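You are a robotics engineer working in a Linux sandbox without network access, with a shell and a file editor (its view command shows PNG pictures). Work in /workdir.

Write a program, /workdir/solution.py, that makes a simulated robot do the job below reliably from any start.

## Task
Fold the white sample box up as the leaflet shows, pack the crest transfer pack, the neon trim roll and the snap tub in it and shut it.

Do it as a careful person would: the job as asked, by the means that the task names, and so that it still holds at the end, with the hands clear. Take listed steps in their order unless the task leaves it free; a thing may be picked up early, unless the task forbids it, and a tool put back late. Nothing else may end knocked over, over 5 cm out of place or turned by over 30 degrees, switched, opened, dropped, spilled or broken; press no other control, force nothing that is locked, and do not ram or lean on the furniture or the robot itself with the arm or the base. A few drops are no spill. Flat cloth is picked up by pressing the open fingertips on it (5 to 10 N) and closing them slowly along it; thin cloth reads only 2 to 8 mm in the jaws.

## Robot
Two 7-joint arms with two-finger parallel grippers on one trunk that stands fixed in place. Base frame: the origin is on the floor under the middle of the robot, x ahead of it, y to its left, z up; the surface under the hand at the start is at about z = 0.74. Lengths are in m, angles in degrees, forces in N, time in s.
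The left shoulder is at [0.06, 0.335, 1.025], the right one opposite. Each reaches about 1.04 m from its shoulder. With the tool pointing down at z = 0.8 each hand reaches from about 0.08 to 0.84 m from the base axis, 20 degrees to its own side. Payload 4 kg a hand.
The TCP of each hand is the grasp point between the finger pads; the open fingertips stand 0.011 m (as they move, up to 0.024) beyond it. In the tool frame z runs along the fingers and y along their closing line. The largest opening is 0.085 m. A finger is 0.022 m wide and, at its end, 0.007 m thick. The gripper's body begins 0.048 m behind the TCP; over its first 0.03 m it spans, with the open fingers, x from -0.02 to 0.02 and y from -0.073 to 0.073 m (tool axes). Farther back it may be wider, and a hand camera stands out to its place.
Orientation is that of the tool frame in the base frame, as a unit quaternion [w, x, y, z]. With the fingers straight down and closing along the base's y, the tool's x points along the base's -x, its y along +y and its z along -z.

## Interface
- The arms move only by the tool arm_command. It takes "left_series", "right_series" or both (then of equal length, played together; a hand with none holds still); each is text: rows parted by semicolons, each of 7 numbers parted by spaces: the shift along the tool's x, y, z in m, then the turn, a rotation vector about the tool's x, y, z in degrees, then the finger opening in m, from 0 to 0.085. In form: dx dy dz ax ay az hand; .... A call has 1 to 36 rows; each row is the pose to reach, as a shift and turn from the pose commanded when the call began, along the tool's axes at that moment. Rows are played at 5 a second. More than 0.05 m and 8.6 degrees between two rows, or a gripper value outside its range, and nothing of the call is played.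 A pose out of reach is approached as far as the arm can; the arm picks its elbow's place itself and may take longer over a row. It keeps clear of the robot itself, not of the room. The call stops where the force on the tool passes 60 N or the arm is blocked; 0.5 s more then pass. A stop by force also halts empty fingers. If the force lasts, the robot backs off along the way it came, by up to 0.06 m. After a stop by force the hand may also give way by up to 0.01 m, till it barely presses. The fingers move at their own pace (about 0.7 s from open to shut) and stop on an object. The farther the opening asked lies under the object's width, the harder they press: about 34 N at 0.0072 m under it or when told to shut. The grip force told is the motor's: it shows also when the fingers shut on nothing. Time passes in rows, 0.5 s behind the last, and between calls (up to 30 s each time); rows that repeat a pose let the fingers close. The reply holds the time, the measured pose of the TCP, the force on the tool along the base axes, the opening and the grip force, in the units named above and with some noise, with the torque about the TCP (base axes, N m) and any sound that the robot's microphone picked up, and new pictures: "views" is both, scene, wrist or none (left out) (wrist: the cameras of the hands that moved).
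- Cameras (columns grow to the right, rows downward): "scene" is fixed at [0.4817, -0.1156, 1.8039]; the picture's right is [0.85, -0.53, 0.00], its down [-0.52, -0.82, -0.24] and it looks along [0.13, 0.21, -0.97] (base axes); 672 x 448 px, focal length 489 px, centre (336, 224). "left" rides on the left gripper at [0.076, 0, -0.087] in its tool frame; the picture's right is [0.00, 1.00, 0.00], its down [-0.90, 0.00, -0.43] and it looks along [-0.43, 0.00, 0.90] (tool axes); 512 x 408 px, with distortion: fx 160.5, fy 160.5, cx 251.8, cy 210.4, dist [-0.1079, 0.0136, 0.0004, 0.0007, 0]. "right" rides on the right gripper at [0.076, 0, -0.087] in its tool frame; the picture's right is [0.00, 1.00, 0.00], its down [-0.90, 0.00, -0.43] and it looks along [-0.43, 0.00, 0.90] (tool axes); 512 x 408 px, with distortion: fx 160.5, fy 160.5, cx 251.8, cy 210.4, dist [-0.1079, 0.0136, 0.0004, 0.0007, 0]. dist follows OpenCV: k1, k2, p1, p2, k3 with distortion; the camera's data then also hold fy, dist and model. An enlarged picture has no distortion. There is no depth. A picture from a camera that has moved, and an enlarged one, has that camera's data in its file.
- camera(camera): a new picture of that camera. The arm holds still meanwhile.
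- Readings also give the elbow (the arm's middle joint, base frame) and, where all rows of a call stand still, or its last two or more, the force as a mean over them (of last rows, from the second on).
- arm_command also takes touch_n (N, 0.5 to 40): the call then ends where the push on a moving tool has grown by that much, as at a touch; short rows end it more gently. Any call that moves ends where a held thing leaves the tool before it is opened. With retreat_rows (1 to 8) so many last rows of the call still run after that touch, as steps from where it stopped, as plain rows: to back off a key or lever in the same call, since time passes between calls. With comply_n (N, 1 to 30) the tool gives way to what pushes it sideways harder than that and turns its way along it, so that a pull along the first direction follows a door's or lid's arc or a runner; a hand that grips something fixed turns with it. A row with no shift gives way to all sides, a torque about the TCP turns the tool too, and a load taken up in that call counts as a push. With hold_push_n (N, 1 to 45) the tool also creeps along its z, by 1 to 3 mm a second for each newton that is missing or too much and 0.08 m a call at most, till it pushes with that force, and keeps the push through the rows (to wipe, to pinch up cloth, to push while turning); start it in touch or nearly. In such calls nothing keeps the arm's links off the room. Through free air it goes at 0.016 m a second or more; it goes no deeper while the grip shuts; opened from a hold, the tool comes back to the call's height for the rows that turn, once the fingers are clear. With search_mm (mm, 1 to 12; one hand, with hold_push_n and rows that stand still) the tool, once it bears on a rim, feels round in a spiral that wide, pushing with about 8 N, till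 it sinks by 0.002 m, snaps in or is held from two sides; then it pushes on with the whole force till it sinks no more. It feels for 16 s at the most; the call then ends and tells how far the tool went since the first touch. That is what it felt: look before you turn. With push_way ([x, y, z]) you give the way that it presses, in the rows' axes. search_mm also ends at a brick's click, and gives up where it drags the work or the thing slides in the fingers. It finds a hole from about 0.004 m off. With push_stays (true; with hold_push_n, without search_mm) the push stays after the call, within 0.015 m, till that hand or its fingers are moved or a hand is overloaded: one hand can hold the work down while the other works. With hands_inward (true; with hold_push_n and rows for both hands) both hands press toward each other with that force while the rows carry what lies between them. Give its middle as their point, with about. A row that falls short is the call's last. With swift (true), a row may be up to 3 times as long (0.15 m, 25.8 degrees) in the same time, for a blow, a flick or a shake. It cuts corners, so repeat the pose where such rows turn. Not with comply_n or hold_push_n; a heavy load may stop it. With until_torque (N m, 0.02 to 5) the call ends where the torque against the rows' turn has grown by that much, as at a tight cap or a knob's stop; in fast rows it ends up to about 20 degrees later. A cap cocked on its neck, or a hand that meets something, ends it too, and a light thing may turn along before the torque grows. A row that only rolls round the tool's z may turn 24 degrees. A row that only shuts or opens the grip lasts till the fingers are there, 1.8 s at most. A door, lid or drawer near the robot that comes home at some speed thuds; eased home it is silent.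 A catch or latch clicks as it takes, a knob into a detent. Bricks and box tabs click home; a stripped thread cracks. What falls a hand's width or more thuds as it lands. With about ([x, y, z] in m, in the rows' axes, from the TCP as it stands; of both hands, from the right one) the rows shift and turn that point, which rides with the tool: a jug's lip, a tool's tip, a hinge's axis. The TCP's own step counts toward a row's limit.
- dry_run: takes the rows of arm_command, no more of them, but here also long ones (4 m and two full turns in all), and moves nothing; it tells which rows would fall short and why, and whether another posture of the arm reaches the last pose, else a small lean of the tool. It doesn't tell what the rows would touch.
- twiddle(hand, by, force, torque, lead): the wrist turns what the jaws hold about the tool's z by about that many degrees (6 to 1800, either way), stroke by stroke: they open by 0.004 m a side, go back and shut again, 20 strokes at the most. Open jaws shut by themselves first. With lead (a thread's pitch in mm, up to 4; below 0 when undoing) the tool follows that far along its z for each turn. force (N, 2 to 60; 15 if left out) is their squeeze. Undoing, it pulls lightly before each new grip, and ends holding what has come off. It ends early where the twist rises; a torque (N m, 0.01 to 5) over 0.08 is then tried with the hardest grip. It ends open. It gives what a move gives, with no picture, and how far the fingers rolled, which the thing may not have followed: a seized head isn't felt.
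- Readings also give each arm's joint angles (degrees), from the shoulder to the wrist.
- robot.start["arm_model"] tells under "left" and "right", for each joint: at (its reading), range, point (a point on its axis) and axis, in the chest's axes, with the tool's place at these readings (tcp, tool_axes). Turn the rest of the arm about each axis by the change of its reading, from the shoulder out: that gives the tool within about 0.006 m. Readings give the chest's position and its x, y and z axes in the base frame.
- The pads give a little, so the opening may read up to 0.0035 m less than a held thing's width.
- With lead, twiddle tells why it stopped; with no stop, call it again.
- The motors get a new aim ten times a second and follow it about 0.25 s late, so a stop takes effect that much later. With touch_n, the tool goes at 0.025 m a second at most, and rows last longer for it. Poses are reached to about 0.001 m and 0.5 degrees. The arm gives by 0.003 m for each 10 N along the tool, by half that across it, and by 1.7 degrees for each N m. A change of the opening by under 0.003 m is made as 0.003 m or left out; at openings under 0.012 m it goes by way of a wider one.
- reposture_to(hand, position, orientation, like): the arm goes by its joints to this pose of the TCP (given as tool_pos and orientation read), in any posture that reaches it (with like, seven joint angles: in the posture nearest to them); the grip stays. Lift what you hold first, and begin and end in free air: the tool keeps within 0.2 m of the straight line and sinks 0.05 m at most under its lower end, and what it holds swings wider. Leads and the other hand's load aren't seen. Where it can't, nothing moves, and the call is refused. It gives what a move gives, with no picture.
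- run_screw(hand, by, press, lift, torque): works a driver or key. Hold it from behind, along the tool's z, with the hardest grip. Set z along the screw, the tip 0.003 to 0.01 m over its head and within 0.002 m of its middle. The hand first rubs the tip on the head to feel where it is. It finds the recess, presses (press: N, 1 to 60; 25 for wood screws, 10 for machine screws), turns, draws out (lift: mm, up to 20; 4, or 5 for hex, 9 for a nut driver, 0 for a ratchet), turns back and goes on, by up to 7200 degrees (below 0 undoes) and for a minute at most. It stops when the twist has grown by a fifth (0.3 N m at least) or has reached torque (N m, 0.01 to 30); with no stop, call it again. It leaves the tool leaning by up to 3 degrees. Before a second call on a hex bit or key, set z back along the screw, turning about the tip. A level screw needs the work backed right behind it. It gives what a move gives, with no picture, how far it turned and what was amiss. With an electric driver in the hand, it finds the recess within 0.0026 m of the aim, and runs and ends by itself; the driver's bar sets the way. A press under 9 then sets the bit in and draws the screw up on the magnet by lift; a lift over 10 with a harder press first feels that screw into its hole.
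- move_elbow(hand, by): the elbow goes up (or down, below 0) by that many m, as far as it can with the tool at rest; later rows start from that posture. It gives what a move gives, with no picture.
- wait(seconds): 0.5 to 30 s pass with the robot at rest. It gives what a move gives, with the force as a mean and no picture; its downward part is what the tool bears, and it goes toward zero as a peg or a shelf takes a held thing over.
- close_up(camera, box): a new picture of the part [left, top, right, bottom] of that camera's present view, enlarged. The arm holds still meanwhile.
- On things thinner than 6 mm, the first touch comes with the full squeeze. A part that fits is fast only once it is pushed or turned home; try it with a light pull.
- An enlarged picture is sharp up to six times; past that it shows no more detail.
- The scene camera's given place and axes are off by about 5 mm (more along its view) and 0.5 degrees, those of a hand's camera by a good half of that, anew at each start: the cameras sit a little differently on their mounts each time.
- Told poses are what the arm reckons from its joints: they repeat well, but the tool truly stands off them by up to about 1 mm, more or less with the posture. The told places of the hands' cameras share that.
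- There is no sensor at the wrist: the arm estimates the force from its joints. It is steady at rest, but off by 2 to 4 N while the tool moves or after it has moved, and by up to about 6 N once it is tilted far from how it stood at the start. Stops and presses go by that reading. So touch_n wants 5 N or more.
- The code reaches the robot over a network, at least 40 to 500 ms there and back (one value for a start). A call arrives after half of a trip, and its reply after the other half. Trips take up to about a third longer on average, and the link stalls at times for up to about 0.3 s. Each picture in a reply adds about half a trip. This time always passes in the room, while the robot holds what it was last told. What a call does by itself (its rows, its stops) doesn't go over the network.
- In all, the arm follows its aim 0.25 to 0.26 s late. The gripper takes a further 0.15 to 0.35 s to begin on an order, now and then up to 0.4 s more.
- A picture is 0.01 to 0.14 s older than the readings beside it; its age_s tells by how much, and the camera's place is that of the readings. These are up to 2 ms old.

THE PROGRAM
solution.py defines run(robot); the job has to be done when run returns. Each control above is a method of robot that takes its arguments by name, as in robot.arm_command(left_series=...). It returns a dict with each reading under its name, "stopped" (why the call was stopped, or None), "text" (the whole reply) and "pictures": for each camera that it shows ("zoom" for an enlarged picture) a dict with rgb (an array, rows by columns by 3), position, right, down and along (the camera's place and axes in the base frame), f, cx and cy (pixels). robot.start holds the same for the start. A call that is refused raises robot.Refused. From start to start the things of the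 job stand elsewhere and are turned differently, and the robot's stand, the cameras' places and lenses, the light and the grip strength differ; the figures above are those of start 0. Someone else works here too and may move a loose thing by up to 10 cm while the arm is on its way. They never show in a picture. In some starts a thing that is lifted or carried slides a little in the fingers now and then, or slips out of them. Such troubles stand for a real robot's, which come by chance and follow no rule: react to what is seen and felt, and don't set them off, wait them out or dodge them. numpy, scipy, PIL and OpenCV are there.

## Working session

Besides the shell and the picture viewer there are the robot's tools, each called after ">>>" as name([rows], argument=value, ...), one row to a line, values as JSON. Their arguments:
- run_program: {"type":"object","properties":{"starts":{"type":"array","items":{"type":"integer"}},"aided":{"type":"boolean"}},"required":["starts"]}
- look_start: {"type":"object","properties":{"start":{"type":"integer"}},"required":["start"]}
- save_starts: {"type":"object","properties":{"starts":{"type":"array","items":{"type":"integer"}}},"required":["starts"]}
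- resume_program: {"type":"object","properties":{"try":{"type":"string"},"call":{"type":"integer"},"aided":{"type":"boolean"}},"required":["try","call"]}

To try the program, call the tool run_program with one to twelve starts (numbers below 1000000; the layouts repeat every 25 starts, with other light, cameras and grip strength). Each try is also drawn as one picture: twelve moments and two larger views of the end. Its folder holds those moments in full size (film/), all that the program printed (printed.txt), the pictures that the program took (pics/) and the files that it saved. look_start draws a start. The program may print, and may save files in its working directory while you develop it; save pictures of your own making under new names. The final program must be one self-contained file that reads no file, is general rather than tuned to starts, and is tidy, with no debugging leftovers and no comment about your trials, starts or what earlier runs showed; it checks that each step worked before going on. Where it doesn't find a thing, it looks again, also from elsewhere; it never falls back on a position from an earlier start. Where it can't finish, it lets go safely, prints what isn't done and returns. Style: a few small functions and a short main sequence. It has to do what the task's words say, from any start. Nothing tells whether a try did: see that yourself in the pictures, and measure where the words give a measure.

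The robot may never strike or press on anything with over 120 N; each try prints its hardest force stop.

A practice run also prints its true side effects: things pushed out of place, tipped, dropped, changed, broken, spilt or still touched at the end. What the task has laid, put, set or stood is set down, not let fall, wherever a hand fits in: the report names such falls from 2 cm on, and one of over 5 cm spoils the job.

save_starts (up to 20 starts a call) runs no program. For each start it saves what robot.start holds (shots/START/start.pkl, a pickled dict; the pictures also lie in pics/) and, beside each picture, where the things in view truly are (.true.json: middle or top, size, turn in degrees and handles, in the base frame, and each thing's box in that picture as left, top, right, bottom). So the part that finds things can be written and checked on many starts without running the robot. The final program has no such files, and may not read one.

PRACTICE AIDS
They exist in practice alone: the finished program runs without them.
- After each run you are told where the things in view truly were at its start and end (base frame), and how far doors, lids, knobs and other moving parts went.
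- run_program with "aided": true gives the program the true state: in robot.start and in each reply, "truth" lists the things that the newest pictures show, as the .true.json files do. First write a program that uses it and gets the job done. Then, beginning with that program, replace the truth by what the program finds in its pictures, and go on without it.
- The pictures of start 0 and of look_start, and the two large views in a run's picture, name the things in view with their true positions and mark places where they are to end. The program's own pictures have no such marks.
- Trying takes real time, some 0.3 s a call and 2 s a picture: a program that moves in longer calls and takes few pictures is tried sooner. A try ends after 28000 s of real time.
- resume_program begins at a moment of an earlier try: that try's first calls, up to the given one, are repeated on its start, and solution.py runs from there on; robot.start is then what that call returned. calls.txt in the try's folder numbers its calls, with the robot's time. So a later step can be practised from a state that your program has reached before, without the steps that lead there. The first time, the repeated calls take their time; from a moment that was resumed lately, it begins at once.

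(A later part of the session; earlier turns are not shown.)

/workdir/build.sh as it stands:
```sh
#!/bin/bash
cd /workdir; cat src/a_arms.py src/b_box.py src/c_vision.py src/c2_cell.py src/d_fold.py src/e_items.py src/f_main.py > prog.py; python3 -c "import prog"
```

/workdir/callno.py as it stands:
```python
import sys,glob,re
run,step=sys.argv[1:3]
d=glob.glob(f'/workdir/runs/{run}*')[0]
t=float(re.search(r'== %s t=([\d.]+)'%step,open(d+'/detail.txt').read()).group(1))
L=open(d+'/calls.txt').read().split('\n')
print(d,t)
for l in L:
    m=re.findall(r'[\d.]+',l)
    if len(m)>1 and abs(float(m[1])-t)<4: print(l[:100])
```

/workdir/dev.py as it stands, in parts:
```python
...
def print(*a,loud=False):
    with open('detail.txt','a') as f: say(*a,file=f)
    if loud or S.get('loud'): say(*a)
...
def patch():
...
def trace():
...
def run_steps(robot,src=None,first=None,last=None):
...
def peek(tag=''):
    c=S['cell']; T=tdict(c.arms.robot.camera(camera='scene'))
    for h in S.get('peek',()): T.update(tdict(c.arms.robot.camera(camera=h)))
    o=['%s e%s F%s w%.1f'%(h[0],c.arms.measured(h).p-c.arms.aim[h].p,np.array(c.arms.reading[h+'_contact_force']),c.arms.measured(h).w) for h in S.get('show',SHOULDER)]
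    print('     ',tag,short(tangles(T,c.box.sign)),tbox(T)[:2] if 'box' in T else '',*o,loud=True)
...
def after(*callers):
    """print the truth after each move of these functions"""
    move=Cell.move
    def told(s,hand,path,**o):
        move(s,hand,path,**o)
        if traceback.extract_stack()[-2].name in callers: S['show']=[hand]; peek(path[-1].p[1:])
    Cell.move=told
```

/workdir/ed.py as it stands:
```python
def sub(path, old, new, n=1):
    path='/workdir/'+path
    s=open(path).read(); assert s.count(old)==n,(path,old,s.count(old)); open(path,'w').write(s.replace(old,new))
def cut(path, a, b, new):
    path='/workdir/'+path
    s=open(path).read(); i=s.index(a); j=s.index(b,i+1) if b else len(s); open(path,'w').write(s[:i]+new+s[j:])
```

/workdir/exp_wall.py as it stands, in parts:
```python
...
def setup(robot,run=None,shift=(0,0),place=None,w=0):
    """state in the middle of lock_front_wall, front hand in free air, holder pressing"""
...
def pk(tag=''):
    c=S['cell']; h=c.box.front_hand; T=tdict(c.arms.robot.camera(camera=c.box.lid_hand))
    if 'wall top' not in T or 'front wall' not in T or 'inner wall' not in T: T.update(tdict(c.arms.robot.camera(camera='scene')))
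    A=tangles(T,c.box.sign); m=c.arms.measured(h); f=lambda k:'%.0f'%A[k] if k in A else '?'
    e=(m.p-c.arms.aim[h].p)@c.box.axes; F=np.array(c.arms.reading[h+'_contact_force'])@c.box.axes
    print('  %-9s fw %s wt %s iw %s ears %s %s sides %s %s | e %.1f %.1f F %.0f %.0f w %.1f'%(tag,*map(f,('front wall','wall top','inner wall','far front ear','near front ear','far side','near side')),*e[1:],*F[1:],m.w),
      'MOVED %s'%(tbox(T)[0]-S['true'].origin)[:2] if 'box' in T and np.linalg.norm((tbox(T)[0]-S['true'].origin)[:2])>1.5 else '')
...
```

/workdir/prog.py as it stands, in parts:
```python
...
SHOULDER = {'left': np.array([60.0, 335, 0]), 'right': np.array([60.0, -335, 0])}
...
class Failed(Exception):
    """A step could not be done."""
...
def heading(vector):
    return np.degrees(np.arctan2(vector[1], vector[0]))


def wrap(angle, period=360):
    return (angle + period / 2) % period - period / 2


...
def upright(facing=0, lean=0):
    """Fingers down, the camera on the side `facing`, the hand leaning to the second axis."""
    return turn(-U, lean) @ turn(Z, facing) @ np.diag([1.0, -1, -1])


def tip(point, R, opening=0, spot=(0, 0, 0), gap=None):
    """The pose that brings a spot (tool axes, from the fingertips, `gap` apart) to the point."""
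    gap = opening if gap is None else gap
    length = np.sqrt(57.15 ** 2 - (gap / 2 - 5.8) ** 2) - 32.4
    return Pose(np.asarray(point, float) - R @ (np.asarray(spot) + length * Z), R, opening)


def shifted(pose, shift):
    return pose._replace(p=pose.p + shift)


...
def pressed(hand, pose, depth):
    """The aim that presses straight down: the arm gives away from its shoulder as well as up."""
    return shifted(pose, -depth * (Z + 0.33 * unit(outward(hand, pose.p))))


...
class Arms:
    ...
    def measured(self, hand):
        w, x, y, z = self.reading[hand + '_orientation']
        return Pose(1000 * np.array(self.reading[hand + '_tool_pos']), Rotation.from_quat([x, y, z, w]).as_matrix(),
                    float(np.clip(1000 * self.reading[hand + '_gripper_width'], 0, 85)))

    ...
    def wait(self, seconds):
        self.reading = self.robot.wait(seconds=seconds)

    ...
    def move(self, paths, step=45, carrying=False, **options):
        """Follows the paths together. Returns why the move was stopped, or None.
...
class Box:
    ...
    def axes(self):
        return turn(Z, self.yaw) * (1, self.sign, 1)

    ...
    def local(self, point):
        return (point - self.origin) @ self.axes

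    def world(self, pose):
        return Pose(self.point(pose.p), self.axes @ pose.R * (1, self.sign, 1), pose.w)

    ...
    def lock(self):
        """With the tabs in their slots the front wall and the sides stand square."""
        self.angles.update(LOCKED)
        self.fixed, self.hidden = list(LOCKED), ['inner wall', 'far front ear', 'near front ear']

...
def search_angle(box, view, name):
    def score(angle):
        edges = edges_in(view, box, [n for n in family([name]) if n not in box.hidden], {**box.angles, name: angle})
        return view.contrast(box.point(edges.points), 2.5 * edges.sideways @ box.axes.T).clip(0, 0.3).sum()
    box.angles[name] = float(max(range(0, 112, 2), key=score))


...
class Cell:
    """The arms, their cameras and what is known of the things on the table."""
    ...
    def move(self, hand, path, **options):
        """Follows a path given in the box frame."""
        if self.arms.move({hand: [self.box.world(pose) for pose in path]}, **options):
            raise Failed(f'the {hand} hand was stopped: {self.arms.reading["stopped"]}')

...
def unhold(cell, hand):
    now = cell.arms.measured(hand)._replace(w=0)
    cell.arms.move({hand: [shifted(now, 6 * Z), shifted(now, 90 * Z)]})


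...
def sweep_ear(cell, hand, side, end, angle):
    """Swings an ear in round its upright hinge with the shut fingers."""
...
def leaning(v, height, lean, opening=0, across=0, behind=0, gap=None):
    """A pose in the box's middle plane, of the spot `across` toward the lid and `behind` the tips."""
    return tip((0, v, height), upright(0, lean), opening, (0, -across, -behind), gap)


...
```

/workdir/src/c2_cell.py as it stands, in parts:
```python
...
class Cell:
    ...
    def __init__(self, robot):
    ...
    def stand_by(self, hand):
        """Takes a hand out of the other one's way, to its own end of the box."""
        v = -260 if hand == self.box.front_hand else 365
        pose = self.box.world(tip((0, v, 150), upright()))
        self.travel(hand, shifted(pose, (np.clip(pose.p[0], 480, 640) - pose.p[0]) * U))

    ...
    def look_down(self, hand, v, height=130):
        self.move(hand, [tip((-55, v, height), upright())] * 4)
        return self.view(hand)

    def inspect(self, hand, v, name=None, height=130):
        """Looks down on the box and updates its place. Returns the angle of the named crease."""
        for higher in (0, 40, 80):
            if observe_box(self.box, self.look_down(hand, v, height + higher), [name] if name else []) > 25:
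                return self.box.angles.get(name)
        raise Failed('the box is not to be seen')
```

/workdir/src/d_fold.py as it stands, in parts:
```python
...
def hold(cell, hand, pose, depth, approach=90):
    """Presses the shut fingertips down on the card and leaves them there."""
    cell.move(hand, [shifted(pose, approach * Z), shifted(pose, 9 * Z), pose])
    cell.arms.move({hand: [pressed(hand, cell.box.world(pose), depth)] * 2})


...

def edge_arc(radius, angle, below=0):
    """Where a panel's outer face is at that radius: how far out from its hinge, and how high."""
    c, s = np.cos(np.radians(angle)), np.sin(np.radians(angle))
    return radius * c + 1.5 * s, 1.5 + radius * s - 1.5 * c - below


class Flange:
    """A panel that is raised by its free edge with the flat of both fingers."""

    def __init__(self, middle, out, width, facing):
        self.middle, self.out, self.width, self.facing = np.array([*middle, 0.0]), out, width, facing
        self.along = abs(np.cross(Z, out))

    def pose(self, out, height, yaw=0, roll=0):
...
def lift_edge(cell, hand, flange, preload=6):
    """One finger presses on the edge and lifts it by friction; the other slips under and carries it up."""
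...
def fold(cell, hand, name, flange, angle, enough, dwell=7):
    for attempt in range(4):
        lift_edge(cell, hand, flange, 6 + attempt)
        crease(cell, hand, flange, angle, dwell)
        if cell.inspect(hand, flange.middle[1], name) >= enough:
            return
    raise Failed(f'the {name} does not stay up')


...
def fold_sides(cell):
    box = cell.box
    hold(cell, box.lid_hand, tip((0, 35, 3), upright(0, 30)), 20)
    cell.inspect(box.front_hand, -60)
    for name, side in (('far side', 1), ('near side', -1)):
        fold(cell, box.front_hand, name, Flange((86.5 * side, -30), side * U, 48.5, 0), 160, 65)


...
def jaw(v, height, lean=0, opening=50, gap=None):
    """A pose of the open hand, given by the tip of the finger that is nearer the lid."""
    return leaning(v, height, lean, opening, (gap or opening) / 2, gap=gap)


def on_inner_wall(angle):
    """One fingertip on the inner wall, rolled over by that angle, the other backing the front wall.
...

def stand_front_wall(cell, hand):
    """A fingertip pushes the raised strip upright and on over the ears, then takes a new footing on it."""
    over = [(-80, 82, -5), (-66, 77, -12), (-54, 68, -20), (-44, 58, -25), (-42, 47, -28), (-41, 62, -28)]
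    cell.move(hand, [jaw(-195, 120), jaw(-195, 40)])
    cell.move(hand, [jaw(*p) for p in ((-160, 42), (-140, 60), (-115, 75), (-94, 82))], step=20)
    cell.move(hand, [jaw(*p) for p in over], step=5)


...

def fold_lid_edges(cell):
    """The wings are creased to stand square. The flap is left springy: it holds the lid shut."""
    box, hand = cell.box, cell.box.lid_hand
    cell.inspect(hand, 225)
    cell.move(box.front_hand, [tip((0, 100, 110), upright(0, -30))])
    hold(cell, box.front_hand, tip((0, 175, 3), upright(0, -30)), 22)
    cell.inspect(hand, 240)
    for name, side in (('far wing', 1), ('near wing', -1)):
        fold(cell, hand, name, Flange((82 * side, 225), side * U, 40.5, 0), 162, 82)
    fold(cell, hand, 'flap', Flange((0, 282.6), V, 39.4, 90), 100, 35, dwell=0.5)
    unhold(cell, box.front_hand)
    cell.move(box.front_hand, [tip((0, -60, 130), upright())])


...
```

>>> resume_program(try="runs/059_start10", call=195, aided=true)

```text
start 10: the program ran to its end; ended at 472 s after 23 calls; force stops 0; side effects: sample box is still touched; picture: runs/060_start10/film.png
truly, at the start (base frame, m): white sample box middle [0.619, 0.033, 0.741], turned 32.0 degrees; crest transfer pack middle [0.704, 0.32, 0.751], turned -79.0 degrees; white sample box inside top [0.618, 0.034, 0.743], turned 32.0 degrees; neon trim roll middle [0.689, -0.322, 0.752], turned 8.0 degrees; snap tub middle [0.715, -0.228, 0.755], turned 155.0 degrees; white sample box back wall middle [0.563, 0.122, 0.741], turned to -0.0 degrees (shut 90.0, open 0.0); white sample box lid middle [0.509, 0.208, 0.741], turned to -0.0 degrees (shut 90.0, open 0.0); white sample box left back ear middle [0.469, 0.063, 0.741], turned to 0.0 degrees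 (shut 90.0, open 0.0); white sample box left lid wing middle [0.422, 0.157, 0.741], turned to 0.0 degrees (shut 90.0, open 0.0); white sample box right back ear middle [0.656, 0.181, 0.741], turned to 0.0 degrees (shut 90.0, open 0.0); white sample box left front ear middle [0.582, -0.117, 0.741], turned to -0.0 degrees (shut 90.0, open 0.0); white sample box right lid wing middle [0.593, 0.264, 0.741], turned to 0.0 degrees (shut 90.0, open 0.0); white sample box left side middle [0.525, -0.026, 0.741], turned to 0.0 degrees (shut 90.0, open 0.0); white sample box lid flap middle [0.458, 0.289, 0.741], turned to 0.0 degrees (shut 90.0, open 0.0); white sample box right side middle [0.713, 0.092, 0.741], turned to -0.0 degrees (shut 90.0, open 0.0); white sample box wall top middle [0.69, -0.08, 0.741], turned to -0.0 degrees (shut 90.0, open 0.0)
truly, at the end (base frame, m): white sample box middle [0.559, -0.042, 0.741], turned 0.0 degrees; crest transfer pack middle [0.704, 0.32, 0.751], turned -79.0 degrees; white sample box inside top [0.559, -0.04, 0.743], turned 0.0 degrees; neon trim roll middle [0.689, -0.322, 0.752], turned 8.0 degrees; snap tub middle [0.715, -0.228, 0.755], turned 155.0 degrees; white sample box back wall middle [0.559, 0.064, 0.742], turned to 0.0 degrees (shut 90.0, open 0.0); white sample box right back ear middle [0.619, 0.037, 0.766], turned to 88.6 degrees (shut 90.0, open 0.0); white sample box left back ear middle [0.499, 0.037, 0.766], turned to 88.7 degrees (shut 90.0, open 0.0); white sample box right side middle [0.646, -0.042, 0.766], turned to 88.1 degrees (shut 90.0, open 0.0); white sample box left side middle [0.472, -0.042, 0.766], turned to 88.0 degrees (shut 90.0, open 0.0); white sample box inner wall middle [0.559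, -0.128, 0.789], turned to 65.9 degrees (shut 90.0, open 0.0); white sample box wall top middle [0.559, -0.153, 0.782], turned to 53.4 degrees (shut 90.0, open 0.0); white sample box lid middle [0.558, 0.164, 0.742], turned to -0.0 degrees (shut 90.0, open 0.0); white sample box front wall middle [0.559, -0.139, 0.76], turned to 51.2 degrees (shut 90.0, open 0.0); white sample box left front ear middle [0.501, -0.121, 0.767], turned to 88.7 degrees (shut 90.0, open 0.0); white sample box right front ear middle [0.617, -0.121, 0.766], turned to 87.8 degrees (shut 90.0, open 0.0)
truly, parts that move: white sample box back wall turns from 90 (shut) to 0 (open) degrees: -0 at the start, -0 to 0.6 on the way, 0 at the end; white sample box lid turns from 90 (shut) to 0 (open) degrees: -0 at the start, -0.1 to -0 on the way, -0 at the end; white sample box left back ear turns from 90 (shut) to 0 (open) degrees: 0 at the start, 0 to 88.8 on the way, 88.7 at the end; white sample box left lid wing turns from 90 (shut) to 0 (open) degrees: 0 at the start, 0 to 0 on the way, 0 at the end; white sample box right back ear turns from 90 (shut) to 0 (open) degrees: 0 at the start, 0 to 88.6 on the way, 88.6 at the end; white sample box left front ear turns from 90 (shut) to 0 (open) degrees: -0 at the start, -0 to 91.3 on the way, 88.7 at the end; white sample box right lid wing turns from 90 (shut) to 0 (open) degrees: 0 at the start, 0 to 0 on the way, 0 at the end; white sample box left side turns from 90 (shut) to 0 (open) degrees: 0 at the start, 0 to 90.5 on the way, 88 at the end
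  start     fw ? wt 70 iw 110 ears 90 ? sides 88 89 | e 0.0 0.0 F 2 -0 w 9.2 
  shifted   fw ? wt 70 iw 111 ears 90 ? sides 88 89 | e 5.8 -0.7 F 10 -4 w 9.2 
  eased     fw ? wt 70 iw 109 ears 90 ? sides 88 89 | e 5.6 -2.0 F -2 -2 w 14.0 
  down      fw ? wt 70 iw 109 ears 90 ? sides 88 89 | e 3.3 2.4 F 3 0 w 15.2 
  off       fw ? wt 69 iw 102 ears 90 ? sides 88 89 | e -1.1 1.1 F 1 -0 w 24.0 
  open      fw 52 wt 53 iw 64 ears 87 88 sides 87 88 | e -1.2 1.6 F -0 -2 w 23.6 
False
  end       fw 51 wt 53 iw 66 ears 88 89 sides 88 88 | e -1.5 2.1 F -2 0 w 0.0
```

```bash
cd /workdir; cat >> exp_wall.py <<'E'
def twohand(c,h,depth=11):
    back=c.box.lid_hand; S['show']=list(SHOULDER)
    unhold(c,back)
    pose=shifted(leaning(-76,53.5,50,across=6.5),-52*U)
    c.move(back,[shifted(pose,(0,60,60)),shifted(pose,(0,0,10)),pose]); peek('on top')
    c.arms.move({back:[pressed(back,c.box.world(pose),depth)]*2},step=5); peek('down')
    c.move(h,[jaw(-72,7,0,14)]*5); peek('eased')
    c.move(h,[jaw(-66,7,0,24)]*5); peek('open')
    c.move(h,[jaw(-66,85,0,24)],step=15)
    now=c.arms.measured(back)._replace(w=0)
    c.arms.move({back:[shifted(now,6*Z),shifted(now,c.box.axes@(0,80,70))]}); peek('free'); print(c.arms.heard)
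E
cat > solution.py <<'E'
import sys; sys.path.insert(0,'/workdir')
from exp_wall import *
def run(robot):
    c=setup(robot,'047_start10'); h=c.box.front_hand; pk('start')
    twohand(c,h)
E
```

```text
(no output)
```

>>> resume_program(try="runs/059_start10", call=195, aided=true)

```text
start 10: the program ran to its end; ended at 466 s after 19 calls; force stops 0; side effects: none; picture: runs/061_start10/film.png
truly, at the start (base frame, m): white sample box middle [0.619, 0.033, 0.741], turned 32.0 degrees; crest transfer pack middle [0.704, 0.32, 0.751], turned -79.0 degrees; white sample box inside top [0.618, 0.034, 0.743], turned 32.0 degrees; neon trim roll middle [0.689, -0.322, 0.752], turned 8.0 degrees; snap tub middle [0.715, -0.228, 0.755], turned 155.0 degrees; white sample box back wall middle [0.563, 0.122, 0.741], turned to -0.0 degrees (shut 90.0, open 0.0); white sample box lid middle [0.509, 0.208, 0.741], turned to -0.0 degrees (shut 90.0, open 0.0); white sample box left back ear middle [0.469, 0.063, 0.741], turned to 0.0 degrees (shut 90.0, open 0.0); white sample box left lid wing middle [0.422, 0.157, 0.741], turned to 0.0 degrees (shut 90.0, open 0.0); white sample box right back ear middle [0.656, 0.181, 0.741], turned to 0.0 degrees (shut 90.0, open 0.0); white sample box left front ear middle [0.582, -0.117, 0.741], turned to -0.0 degrees (shut 90.0, open 0.0); white sample box right lid wing middle [0.593, 0.264, 0.741], turned to 0.0 degrees (shut 90.0, open 0.0); white sample box left side middle [0.525, -0.026, 0.741], turned to 0.0 degrees (shut 90.0, open 0.0); white sample box lid flap middle [0.458, 0.289, 0.741], turned to 0.0 degrees (shut 90.0, open 0.0); white sample box right side middle [0.713, 0.092, 0.741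], turned to -0.0 degrees (shut 90.0, open 0.0); white sample box wall top middle [0.69, -0.08, 0.741], turned to -0.0 degrees (shut 90.0, open 0.0)
truly, at the end (base frame, m): white sample box middle [0.559, -0.042, 0.742], turned 0.0 degrees; crest transfer pack middle [0.704, 0.32, 0.751], turned -79.0 degrees; white sample box inside top [0.559, -0.041, 0.743], turned 0.0 degrees; neon trim roll middle [0.689, -0.322, 0.752], turned 8.0 degrees; snap tub middle [0.715, -0.228, 0.755], turned 155.0 degrees; white sample box wall top middle [0.558, -0.121, 0.79], turned to 83.5 degrees (shut 90.0, open 0.0); white sample box inner wall middle [0.558, -0.117, 0.767], turned to 95.6 degrees (shut 90.0, open 0.0); white sample box front wall middle [0.558, -0.124, 0.766], turned to 89.4 degrees (shut 90.0, open 0.0); white sample box right front ear middle [0.616, -0.121, 0.766], turned to 89.6 degrees (shut 90.0, open 0.0); white sample box left side middle [0.472, -0.042, 0.766], turned to 89.0 degrees (shut 90.0, open 0.0); white sample box left back ear middle [0.499, 0.037, 0.766], turned to 88.7 degrees (shut 90.0, open 0.0); white sample box right side middle [0.646, -0.042, 0.766], turned to 89.0 degrees (shut 90.0, open 0.0); white sample box right back ear middle [0.619, 0.037, 0.766], turned to 88.6 degrees (shut 90.0, open 0.0); white sample box back wall middle [0.559, 0.063, 0.742], turned to -0.0 degrees (shut 90.0, open 0.0); white sample box lid middle [0.559, 0.164, 0.741], turned to 0.0 degrees (shut 90.0, open 0.0); white sample box left lid wing middle [0.458, 0.167, 0.742], turned to 0.0 degrees (shut 90.0, open 0.0)
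truly, parts that move: white sample box back wall turns from 90 (shut) to 0 (open) degrees: -0 at the start, -0.1 to 0.1 on the way, -0 at the end; white sample box lid turns from 90 (shut) to 0 (open) degrees: -0 at the start, -0 to 0.1 on the way, 0 at the end; white sample box left back ear turns from 90 (shut) to 0 (open) degrees: 0 at the start, 0 to 88.7 on the way, 88.7 at the end; white sample box left lid wing turns from 90 (shut) to 0 (open) degrees: 0 at the start, 0 to 0 on the way, 0 at the end; white sample box right back ear turns from 90 (shut) to 0 (open) degrees: 0 at the start, 0 to 88.6 on the way, 88.6 at the end; white sample box left front ear turns from 90 (shut) to 0 (open) degrees: -0 at the start, -0 to -0 on the way, -0 at the end; white sample box right lid wing turns from 90 (shut) to 0 (open) degrees: 0 at the start, 0 to 0 on the way, 0 at the end; white sample box left side turns from 90 (shut) to 0 (open) degrees: 0 at the start, 0 to 89 on the way, 89 at the end
  start     fw 90 wt 70 iw 110 ears 90 ? sides 88 89 | e 0.0 0.0 F 2 -0 w 9.2 
      on top fw=90 wt=70 iw=110 fs=88 ffe=90 fbe=89 ns=89 nbe=89 (array([559., -42., 742.]), 0.0) l e[ 0.8 -1.6 -2.2] F[-1.2  1.   4. ] w0.0 r e[ 0.6 -2.   0.1] F[ 1.6 -1.8 -1.3] w9.2
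      down fw=90 wt=71 iw=109 fs=88 ffe=90 fbe=89 ns=89 nbe=89 (array([559., -42., 741.]), 0.0) l e[ 2.8 -2.2  6.9] F[ 0.2 -1.6 14.5] w0.0 r e[ 0.3 -1.1 -0.2] F[ 0.5 -1.6 -1.1] w9.2
   t=458.6 []  ['heard: click, click']
      eased fw=90 wt=84 iw=96 fs=89 ffe=90 fbe=89 ns=89 nbe=89 (array([559., -42., 742.]), 0.0) l e[ 2.7 -0.9  4.3] F[ 0.1  1.  12. ] w0.0 r e[ 1.3 -1.6  1.1] F[ 1.7 -1.4 -1.3] w14.4
      open fw=90 wt=84 iw=96 fs=89 ffe=90 fbe=89 ns=89 nbe=89 (array([559., -42., 742.]), 0.0) l e[ 2.6 -0.5  3.3] F[-0.1  2.  10.9] w0.0 r e[ 1.4 -1.6  1.4] F[ 2.2 -1.4 -0.7] w24.4
      free fw=89 wt=84 iw=96 fs=89 ffe=90 fbe=89 ns=89 nbe=89 (array([559., -42., 742.]), 0.0) l e[ 1.6 -1.6 -1.5] F[-0.1 -2.4  0.4] w0.0 r e[ 0.9 -1.4  1.2] F[ 0.5 -1.5 -0.5] w24.4
heard: click, click
```

```bash
cd /workdir; cat ed.py; cp -r src src_ctx5; cat > e1.py <<'E'
from ed import *
F='src/d_fold.py'
sub(F,'''    def __init__(self, middle, out, width, facing):
        self.middle, self.out, self.width, self.facing = np.array([*middle, 0.0]), out, width, facing
        self.along = abs(np.cross(Z, out))
''','''    def __init__(self, middle, out, along, width):
        self.middle, self.out, self.along, self.width = np.array([*middle, 0.0]), out, along, width
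        self.facing = wrap(heading(out), 180) if out[0] else heading(out)
''')
sub(F,"Flange((86.5 * side, -30), side * U, 48.5, 0)","Flange((86.5 * side, -15), side * U, -V, 48.5)")
sub(F,"Flange((82 * side, 225), side * U, 40.5, 0)","Flange((82 * side, 225), side * U, V, 40.5)")
sub(F,"Flange((0, 282.6), V, 39.4, 90)","Flange((0, 282.6), V, U, 39.4)")
sub(F,'''    for attempt in range(4):
        lift_edge(cell, hand, flange, 6 + attempt)
''','''    for preload in (6, 7, 8, 6, 9, 7):
        lift_edge(cell, hand, flange, preload)
''')
cut(F,'def stand_front_wall','def fold_lid_edges','''def square_sides(cell, hand):
    """On sides that lean out the ears stand too high for the front wall to roll over them."""
    push = [(122, 90), (122, 35), (108, 35), (101, 35)] + [(96, 35)] * 3 + [(104, 35), (115, 38), (115, 90)]
    cell.move(hand, [tip((side * u, -35, z), upright()) for side in (1, -1) for u, z in push])


def raise_front_strip(cell, hand):
    for preload in (5, 6, 4, 7, 5, 6):
        lift_edge(cell, hand, Flange((0, -81.6), -V, U, 101.4), preload)
        cell.move(hand, [tip((0, -205, 110), upright(-90), 40)])
        if cell.crease_angle(hand, -210, 'front wall') > 20:
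            return
        cell.inspect(hand, -110)
    raise Failed('the front wall does not come up')


def stand_front_wall(cell, hand):
    """A fingertip pushes the raised strip upright and on over the ears, then takes a new footing on it."""
    over = [(-80, 82, -5), (-66, 77, -12), (-54, 68, -20), (-44, 58, -25), (-42, 47, -28), (-41, 62, -28)]
    cell.move(hand, [jaw(-205, 120), jaw(-205, 22)])
    cell.move(hand, [jaw(*p) for p in ((-187, 24), (-175, 37), (-163, 50), (-143, 66), (-118, 77), (-94, 82))], step=12)
    cell.move(hand, [jaw(*p) for p in over], step=5)


def restand_front_wall(cell, hand):
    """The outer finger stands up a wall that has been rolled over once and has sprung back."""
    cell.move(hand, [jaw(-90, 130, -35, 75), jaw(-90, 82, -35, 75)])
    cell.move(hand, [jaw(-45, 80, -35, 75), jaw(-22, 76, -35, 75), jaw(-31, 73, -32, 62)], step=6)


def roll_front_wall(cell, hand):
    """Rolls the inner wall down and squeezes it against the front wall. Returns whether they have met."""
    cell.move(hand, [jaw(-39, 70, -28), jaw(-36.5, 58, -28)], step=5)
    cell.move(hand, [on_inner_wall(a) for a in np.linspace(90, 156, 12)] + [on_inner_wall(156)] * 2, step=2)
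    cell.move(hand, [jaw(-66, 6, 0, 0, 17)] * 4 + [jaw(-72, 7, 0, 0, 10)] + [jaw(-74, 7, 0, 0, 10)] * 4)
    for v in (-78, -80, -80, -82):
        if cell.arms.measured(hand).w > 11:
            cell.move(hand, [jaw(v, 9, -2, 0, 10)] * 15)
    return 7.5 < cell.arms.measured(hand).w <= 11


def seat_tabs(cell):
    """The other hand presses on the rolled wall; the tabs drop into their slots as the squeeze is eased."""
    front, back = cell.box.front_hand, cell.box.lid_hand
    cell.move(front, [jaw(-73.5, 7, 0, 0, 10)] * 2)
    unhold(cell, back)
    middle = cell.box.local(cell.arms.measured(front).p)[1]
    top = shifted(leaning(middle + 2, 53.5, 50, across=6.5), -54 * U)
    cell.move(back, [shifted(top, (0, 60, 60))])
    hold(cell, back, top, 12, approach=9)
    cell.arms.heard = ''
    for _ in range(3):
        cell.move(front, [jaw(-72, 7, 0, 14)] * 7)
        if 'click' in cell.arms.heard:
            break
        cell.move(front, [jaw(-73.5, 7, 0, 0, 10)] * 7)
    cell.move(front, [jaw(-66, 7, 0, 24)] * 5 + [jaw(-66, 85, 0, 24)], step=15)
    cell.move(back, [shifted(top, 6 * Z), shifted(top, (0, 80, 70)), tip((0, 100, 130), upright(0, 20))])
    cell.move(front, [tip((0, -77, 85), upright())] * 4)
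    hold(cell, front, tip((0, -77, 51), upright()), 21, approach=9)
    cell.arms.wait(2)
    return 'click' in cell.arms.heard


def lock_front_wall(cell):
    box, hand = cell.box, cell.box.front_hand
    holder = tip((0, 58, 3), upright(0, 35))
    hold(cell, box.lid_hand, holder, 20)
    cell.inspect(hand, -110)
    square_sides(cell, hand)
    cell.inspect(hand, -110)
    raise_front_strip(cell, hand)
    stand = stand_front_wall
    for _ in range(4):
        with suppress(Failed):
            stand(cell, hand)
            stand = restand_front_wall
            if roll_front_wall(cell, hand) and seat_tabs(cell):
                unhold(cell, hand)
                box.lock()
                return cell.stand_by(box.lid_hand)
        release(cell)
        box.angles.update({'front wall': 52, 'wall top': 45, 'inner wall': 60})
        cell.inspect(box.lid_hand, 200)
        hold(cell, box.lid_hand, holder, 20)
    raise Failed('the tabs of the front wall do not lock')


''')
sub(F,'''def edge_arc(''','''def release(cell):
    """Lets go of whatever the hands hold or press, and lifts them."""
    for hand in SHOULDER:
        here = cell.arms.measured(hand)
        here = here._replace(w=min(85, here.w + 14) if here.w > 1 else 0)
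        cell.arms.aim[hand] = cell.arms.commanded[hand]
        cell.arms.move({hand: [here] * 5 + [shifted(here, 90 * Z)]}, step=20)


def edge_arc(''')
F='src/c2_cell.py'
sub(F,'''        raise Failed('the box is not to be seen')''','''        raise Failed('the box is not to be seen')

    def crease_angle(self, hand, v, name):
        """Looks at one crease of a box that is held in its place."""
        search_angle(self.box, self.look_down(hand, v), name)
        return self.box.angles[name]''')
E
python3 e1.py && ./build.sh; python3 callno.py 047_start10 fold_sides;  python3 callno.py 047_start10 lock_front_wall
```

```text
def sub(path, old, new, n=1):
    path='/workdir/'+path
    s=open(path).read(); assert s.count(old)==n,(path,old,s.count(old)); open(path,'w').write(s.replace(old,new))
def cut(path, a, b, new):
    path='/workdir/'+path
    s=open(path).read(); i=s.index(a); j=s.index(b,i+1) if b else len(s); open(path,'w').write(s[:i]+new+s[j:])
/workdir/runs/047_start10 102.1
49 98.8 s arm_command
50 99.0 s camera
51 99.3 s camera
52 102.1 s arm_command
53 104.6 s arm_command
54 105.7 s arm_command
/workdir/runs/047_start10 313.8
125 311.5 s arm_command
126 313.8 s arm_command
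127 316.1 s arm_command
128 317.2 s arm_command
```

```bash
cd /workdir && python3 - <<'E'
from ed import *
sub('src/d_fold.py','''    square_sides(cell, hand)
    cell.inspect(hand, -110)
''','''    square_sides(cell, hand)
''')
E
./build.sh; cat > solution.py <<'E'
import sys; sys.path.insert(0,'/workdir')
from dev import *
def run(robot):
    patch(); trace(); after('stand_front_wall','roll_front_wall','seat_tabs'); S['peek']=['left']; run_steps(robot,'047_start10','fold_sides','lock_front_wall')
E
```

```text
(no output)
```

>>> resume_program(try="runs/047_start10", call=52, aided=true)

```text
start 10: the program ran to its end; ended at 348 s after 114 calls; force stops 0; side effects: none; picture: runs/062_start10/film.png
truly, at the start (base frame, m): white sample box middle [0.619, 0.033, 0.741], turned 32.0 degrees; crest transfer pack middle [0.704, 0.32, 0.751], turned -79.0 degrees; white sample box inside top [0.618, 0.034, 0.743], turned 32.0 degrees; neon trim roll middle [0.689, -0.322, 0.752], turned 8.0 degrees; snap tub middle [0.715, -0.228, 0.755], turned 155.0 degrees; white sample box back wall middle [0.563, 0.122, 0.741], turned to -0.0 degrees (shut 90.0, open 0.0); white sample box lid middle [0.509, 0.208, 0.741], turned to -0.0 degrees (shut 90.0, open 0.0); white sample box left back ear middle [0.469, 0.063, 0.741], turned to 0.0 degrees (shut 90.0, open 0.0); white sample box left lid wing middle [0.422, 0.157, 0.741], turned to 0.0 degrees (shut 90.0, open 0.0); white sample box right back ear middle [0.656, 0.181, 0.741], turned to 0.0 degrees (shut 90.0, open 0.0); white sample box left front ear middle [0.582, -0.117, 0.741], turned to -0.0 degrees (shut 90.0, open 0.0); white sample box right lid wing middle [0.593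, 0.264, 0.741], turned to 0.0 degrees (shut 90.0, open 0.0); white sample box left side middle [0.525, -0.026, 0.741], turned to 0.0 degrees (shut 90.0, open 0.0); white sample box lid flap middle [0.458, 0.289, 0.741], turned to 0.0 degrees (shut 90.0, open 0.0); white sample box right side middle [0.713, 0.092, 0.741], turned to -0.0 degrees (shut 90.0, open 0.0); white sample box wall top middle [0.69, -0.08, 0.741], turned to -0.0 degrees (shut 90.0, open 0.0)
truly, at the end (base frame, m): white sample box middle [0.559, -0.044, 0.742], turned 2.0 degrees; crest transfer pack middle [0.704, 0.32, 0.751], turned -79.0 degrees; white sample box inside top [0.559, -0.042, 0.743], turned 2.0 degrees; neon trim roll middle [0.689, -0.322, 0.752], turned 8.0 degrees; snap tub middle [0.715, -0.228, 0.755], turned 155.0 degrees; white sample box wall top middle [0.562, -0.123, 0.789], turned to 91.5 degrees (shut 90.0, open 0.0); white sample box inner wall middle [0.561, -0.119, 0.766], turned to 87.6 degrees (shut 90.0, open 0.0); white sample box front wall middle [0.562, -0.126, 0.766], turned to 89.4 degrees (shut 90.0, open 0.0); white sample box right front ear middle [0.619, -0.12, 0.766], turned to 89.6 degrees (shut 90.0, open 0.0); white sample box right side middle [0.645, -0.041, 0.766], turned to 89.4 degrees (shut 90.0, open 0.0); white sample box left side middle [0.472, -0.047, 0.766], turned to 89.4 degrees (shut 90.0, open 0.0); white sample box lid flap middle [0.548, 0.258, 0.742], turned to 0.0 degrees (shut 90.0, open 0.0); white sample box right back ear middle [0.616, 0.037, 0.766], turned to 87.6 degrees (shut 90.0, open 0.0); white sample box left back ear middle [0.496, 0.033, 0.766], turned to 88.6 degrees (shut 90.0, open 0.0); white sample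 box lid middle [0.551, 0.162, 0.741], turned to 0.0 degrees (shut 90.0, open 0.0); white sample box back wall middle [0.555, 0.062, 0.742], turned to -0.1 degrees (shut 90.0, open 0.0)
truly, parts that move: white sample box back wall turns from 90 (shut) to 0 (open) degrees: -0 at the start, -0.2 to 0.1 on the way, -0.1 at the end; white sample box lid turns from 90 (shut) to 0 (open) degrees: -0 at the start, -0.1 to 0.1 on the way, 0 at the end; white sample box left back ear turns from 90 (shut) to 0 (open) degrees: 0 at the start, -43.5 to 150.7 on the way, 88.6 at the end; white sample box left lid wing turns from 90 (shut) to 0 (open) degrees: 0 at the start, 0 to 0 on the way, 0 at the end; white sample box right back ear turns from 90 (shut) to 0 (open) degrees: 0 at the start, -24.7 to 149 on the way, 87.6 at the end; white sample box left front ear turns from 90 (shut) to 0 (open) degrees: -0 at the start, -43.6 to 161.6 on the way, 89.6 at the end; white sample box right lid wing turns from 90 (shut) to 0 (open) degrees: 0 at the start, 0 to 0 on the way, 0 at the end; white sample box left side turns from 90 (shut) to 0 (open) degrees: 0 at the start, -0.1 to 150.5 on the way, 89.4 at the end
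      [-230.    43.4] fw=28 wt=12 iw=1 fs=86 ffe=90 fbe=88 ns=89 nfe=96 nbe=89 (array([560., -42., 741.]), 2.0) r e[0.7 0.5 0.2] F[ 0.2 -1.3  0.2] w49.6
      [-119.   103.4] fw=81 wt=18 iw=5 fs=86 ffe=90 fbe=88 ns=89 nfe=96 nbe=89 (array([560., -42., 741.]), 2.0) r e[ 0.4  0.3 -0.3] F[-0.4 -3.9 -0.3] w49.6
      [-73.1  69.2] fw=91 wt=65 iw=6 fs=88 ffe=95 fbe=88 ns=89 nfe=96 nbe=89 (array([560., -42., 741.]), 2.0) r e[0.6 0.7 0.8] F[ 0.3 -4.6 -0.4] w51.2
      [-68.6  65.2] fw=91 wt=71 iw=8 fs=88 ffe=93 fbe=88 ns=89 nfe=96 nbe=89 (array([560., -42., 741.]), 2.0) r e[ 0.3 -0.8  1.4] F[ 0.2 -3.5  2. ] w50.0
      [-68.9  31.3] fw=90 wt=98 iw=55 fs=90 ffe=91 fbe=88 ns=90 nfe=91 nbe=89 (array([560., -42., 741.]), 2.0) r e[-0.1  1.1  1.1] F[ 0.9 -0.2  2.2] w29.6
      [-79.   31.7] fw=90 wt=71 iw=109 fs=88 ffe=90 fbe=88 ns=89 nfe=90 nbe=89 (array([560., -42., 741.]), 2.0) r e[-0.1  1.   1.2] F[-0.6  0.2  4. ] w9.2
      [-78.5  31.7] fw=90 wt=72 iw=109 fs=88 ffe=90 fbe=88 ns=89 nfe=90 nbe=89 (array([560., -42., 741.]), 2.0) r e[-0.1  0.5  1.2] F[-0.8  0.3  3.7] w9.2
      [ -1.7 134.2] fw=90 wt=72 iw=108 fs=88 ffe=90 fbe=88 ns=89 nfe=90 nbe=89 (array([560., -42., 742.]), 2.0) l e[ 0.4 -0.  -0.1] F[-1.5 -0.9  1. ] w0.0
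      [-79.   31.7] fw=90 wt=82 iw=98 fs=89 ffe=90 fbe=88 ns=89 nfe=90 nbe=89 (array([561., -43., 742.]), 2.0) r e[-0.8  0.2  0.1] F[ 0.4 -0.4 -0.4] w14.4
      [-78.  109.4] fw=90 wt=82 iw=98 fs=89 ffe=90 fbe=88 ns=89 nfe=90 nbe=89 (array([561., -43., 742.]), 2.0) r e[-0.2  0.3  0.6] F[ 0.5 -1.7 -1.4] w24.4
      [108.4 153. ] fw=90 wt=82 iw=98 fs=89 ffe=90 fbe=88 ns=89 nfe=90 nbe=89 (array([561., -43., 742.]), 2.0) l e[-0.7 -0.7 -0.4] F[-1.2 -1.   0. ] w0.0
      [-77.  109.5] fw=90 wt=82 iw=98 fs=89 ffe=90 fbe=88 ns=89 nfe=90 nbe=89 (array([561., -43., 742.]), 2.0) r e[0.2 0.2 0.3] F[ 0.6 -3.1 -0.3] w0.0
DONE t=348
```

```bash
cd /workdir && grep -E "seen|t=" runs/062_start10/detail.txt | cut -c1-130
```

```text
== fold_sides t=102.1
   seen t=108 r n=139 558.5,-44.8,0.3 err 0.5,1.2,0.3 
   seen t=138 r n=120 557.4,-45.1,-0.0 err 1.4,0.9,-0.0 *fs 85/85
   seen t=167 r n=106 558.2,-45.2,-0.1 err 1.2,0.8,-0.1 *ns 87/88
== fold_ears t=167.0
   seen t=185 r n=118 558.7,-45.2,-0.2 err 1.7,0.8,-0.2 *ffe 90/90
   seen t=203 r n=126 563.2,-42.1,2.4 err 1.2,0.9,0.4 *nfe 96/96
   seen t=212 l n=145 559.6,-42.0,2.4 err -0.4,0.0,0.4 
   seen t=232 l n=147 559.8,-41.9,2.4 err -0.2,0.1,0.4 *fbe 90/88
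   seen t=250 l n=153 559.8,-42.1,2.4 err -0.2,0.9,0.4 *nbe 90/89
== lock_front_wall t=255.9
   seen t=261 r n=125 561.1,-41.7,2.4 err 1.1,1.3,0.4 
      [-230.    43.4] fw=28 wt=12 iw=1 fs=86 ffe=90 fbe=88 ns=89 nfe=96 nbe=89 (array([560., -42., 741.]), 2.0) r e[0.7 0.5 0.2] F
      [-119.   103.4] fw=81 wt=18 iw=5 fs=86 ffe=90 fbe=88 ns=89 nfe=96 nbe=89 (array([560., -42., 741.]), 2.0) r e[ 0.4  0.3 -0.3
      [-73.1  69.2] fw=91 wt=65 iw=6 fs=88 ffe=95 fbe=88 ns=89 nfe=96 nbe=89 (array([560., -42., 741.]), 2.0) r e[0.6 0.7 0.8] F[ 
      [-68.6  65.2] fw=91 wt=71 iw=8 fs=88 ffe=93 fbe=88 ns=89 nfe=96 nbe=89 (array([560., -42., 741.]), 2.0) r e[ 0.3 -0.8  1.4] 
      [-68.9  31.3] fw=90 wt=98 iw=55 fs=90 ffe=91 fbe=88 ns=90 nfe=91 nbe=89 (array([560., -42., 741.]), 2.0) r e[-0.1  1.1  1.1]
      [-79.   31.7] fw=90 wt=71 iw=109 fs=88 ffe=90 fbe=88 ns=89 nfe=90 nbe=89 (array([560., -42., 741.]), 2.0) r e[-0.1  1.   1.2
      [-78.5  31.7] fw=90 wt=72 iw=109 fs=88 ffe=90 fbe=88 ns=89 nfe=90 nbe=89 (array([560., -42., 741.]), 2.0) r e[-0.1  0.5  1.2
      [ -1.7 134.2] fw=90 wt=72 iw=108 fs=88 ffe=90 fbe=88 ns=89 nfe=90 nbe=89 (array([560., -42., 742.]), 2.0) l e[ 0.4 -0.  -0.1
   t=329.1 ['seat_tabs']  ['heard: click, click']
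      [-79.   31.7] fw=90 wt=82 iw=98 fs=89 ffe=90 fbe=88 ns=89 nfe=90 nbe=89 (array([561., -43., 742.]), 2.0) r e[-0.8  0.2  0.1]
      [-78.  109.4] fw=90 wt=82 iw=98 fs=89 ffe=90 fbe=88 ns=89 nfe=90 nbe=89 (array([561., -43., 742.]), 2.0) r e[-0.2  0.3  0.6]
      [108.4 153. ] fw=90 wt=82 iw=98 fs=89 ffe=90 fbe=88 ns=89 nfe=90 nbe=89 (array([561., -43., 742.]), 2.0) l e[-0.7 -0.7 -0.4]
      [-77.  109.5] fw=90 wt=82 iw=98 fs=89 ffe=90 fbe=88 ns=89 nfe=90 nbe=89 (array([561., -43., 742.]), 2.0) r e[0.2 0.2 0.3] F[
DONE t=348
```

```bash
cd /workdir && grep -E "sweep_ear|crease|lift_edge" runs/062_start10/trace.txt | cut -c1-170 | head -22; grep -E "sweep_ear|crease" runs/047_start10/trace.txt | cut -c1-170 | tail -14 | head -8
```

```text
t=111.9 ['lift_edge'] l e[ 5.5 -3.3 19.5] F[-2.9  0.  31.6] w0.0 | r e[-0.   1.3  5.6] F[-1.6 -2.1  6.2] w40.0  
t=113.6 ['lift_edge'] l e[ 5.5 -3.3 19.5] F[-2.9  0.1 31.8] w0.0 | r e[ 4.6 -0.7  6.8] F[ 6.5 -1.2  6.7] w40.4  
t=120.9 ['lift_edge'] l e[ 4.4 -3.6 19.6] F[-3.4 -0.7 32. ] w0.0  
t=125.4 ['crease'] l e[ 4.3 -3.6 19.6] F[-3.1 -0.7 31.5] w0.0 | r e[ 3.9  0.3 11. ] F[ 3.6 -1.7 13. ] w40.8  
t=135.4 ['crease'] l e[ 4.3 -3.6 19.6] F[-3.1 -1.1 31. ] w0.0  
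t=141.0 ['lift_edge'] l e[ 4.4 -3.6 19.6] F[-3.4 -1.  31.5] w0.0  
t=142.7 ['lift_edge'] l e[ 4.4 -3.6 19.6] F[-3.1 -1.  31.1] w0.0 | r e[-4.9 -0.1  0.2] F[-8.5 -1.9  2.1] w40.0  
t=150.0 ['lift_edge'] l e[ 5.2 -3.4 19.6] F[-2.4 -1.1 31.1] w0.0  
t=154.5 ['crease'] l e[ 5.3 -3.4 19.6] F[-1.7 -1.5 30.4] w0.0 | r e[-3.9  0.8  8.6] F[-8.7 -4.8 14.3] w41.6  
t=165.3 ['crease'] l e[ 5.5 -3.3 19.6] F[-1.9 -1.  30.8] w0.0  
t=173.8 ['sweep_ear'] l e[ 5.5 -3.3 19.6] F[-2. -1. 31.] w0.0  
t=183.3 ['sweep_ear'] l e[ 5.5 -3.3 19.6] F[-2.1 -1.  30.9] w0.0  
t=191.7 ['sweep_ear'] l e[ 8.2 -0.6 19.6] F[ 0.2  0.6 27.6] w0.0  
t=201.3 ['sweep_ear'] l e[ 8.  -0.7 19.6] F[ 0.2  0.3 27.6] w0.0  
t=219.1 ['sweep_ear'] r e[ 5.6  3.2 16.8] F[ 1.3 -1.9 24.9] w0.0  
t=229.4 ['sweep_ear'] r e[ 5.6  3.2 16.8] F[ 1.3 -2.  25. ] w0.0  
t=238.8 ['sweep_ear'] r e[ 5.6  3.2 16.8] F[ 1.4 -1.9 25. ] w0.0  
t=248.4 ['sweep_ear'] r e[ 5.6  3.2 16.8] F[ 1.7 -1.8 24.6] w0.0  
t=273.9 ['lift_edge'] l e[ 5.9 -4.1 20.8] F[-1.2 -1.2 34. ] w0.0 | r e[0.5 0.5 5.2] F[-0.1 -2.5  8.2] w40.4  
t=275.6 ['lift_edge'] l e[ 5.9 -4.1 20.8] F[-1.2 -1.  34.1] w0.0 | r e[ 2.3 -4.4  6.4] F[ 3.1 -7.  11.1] w40.4  
t=283.5 ['lift_edge'] l e[ 5.9 -3.3 20.7] F[-1.7  0.3 34.7] w0.0 | r e[ 1.  -3.3  1.3] F[ 0.3 -6.6  1.4] w40.0  
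t=288.0 ['lift_edge'] l e[ 6.  -3.2 20.7] F[-1.5  0.1 34.6] w0.0  
t=155.5 ['crease'] l e[ 3.1 -4.1 19.7] F[-4.1 -1.9 31.6] w0.0  
t=165.5 ['crease'] l e[ 3.2 -4.1 19.7] F[-4.  -2.  31.9] w0.0  
t=185.1 ['crease'] l e[ 2.9 -4.4 19.7] F[-4.1 -2.2 31.6] w0.0 | r e[ 5.   0.5 10.5] F[ 5.1 -2.9 11.5] w40.8  
t=195.1 ['crease'] l e[ 2.9 -4.4 19.7] F[-4.3 -2.2 31.6] w0.0  
t=214.0 ['crease'] l e[ 5.6 -4.1 19.7] F[-2.  -2.5 29.6] w0.0 | r e[-2.3  1.8  8.2] F[-9.2 -3.5 15.4] w41.3  
t=223.9 ['crease'] l e[ 5.8 -4.  19.7] F[-1.9 -2.5 29.4] w0.0  
t=232.2 ['sweep_ear'] l e[ 5.6 -4.  19.7] F[-2.5 -2.  30.3] w0.0  
t=241.8 ['sweep_ear'] l e[ 5.7 -3.9 19.7] F[-2.6 -1.8 30.5] w0.0  
```

```bash
cd /workdir; awk '$2>180 && $2<205' runs/062_start10/calls.txt | tr '\n' ';'; cat > solution.py <<'E'
import sys; sys.path.insert(0,'/workdir')
from exp_wall import *
def run(robot):
    c=setup(robot,'047_start10',place=(558.7,-45.2,-0.2)); h=c.box.front_hand; S['peek']=[]
    move=Cell.move
    def slow(s,hand,path,**o):
        if len(path)<15: return move(s,hand,path,**o)
        for i in range(1,len(path),2):
            move(s,hand,path[i-1:i+1],**o); peek(path[i].p)
    Cell.move=slow; S['show']=['right','left']
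    sweep_ear(c,h,-1,-1,148)
E
```

```text
77 181.4 s wait;78 183.3 s arm_command;79 185.2 s arm_command;80 185.4 s camera;81 185.7 s camera;82 191.7 s arm_command;83 199.4 s wait;84 201.3 s arm_command;85 203.0 s arm_command;86 203.2 s camera;87 203.4 s camera;
```

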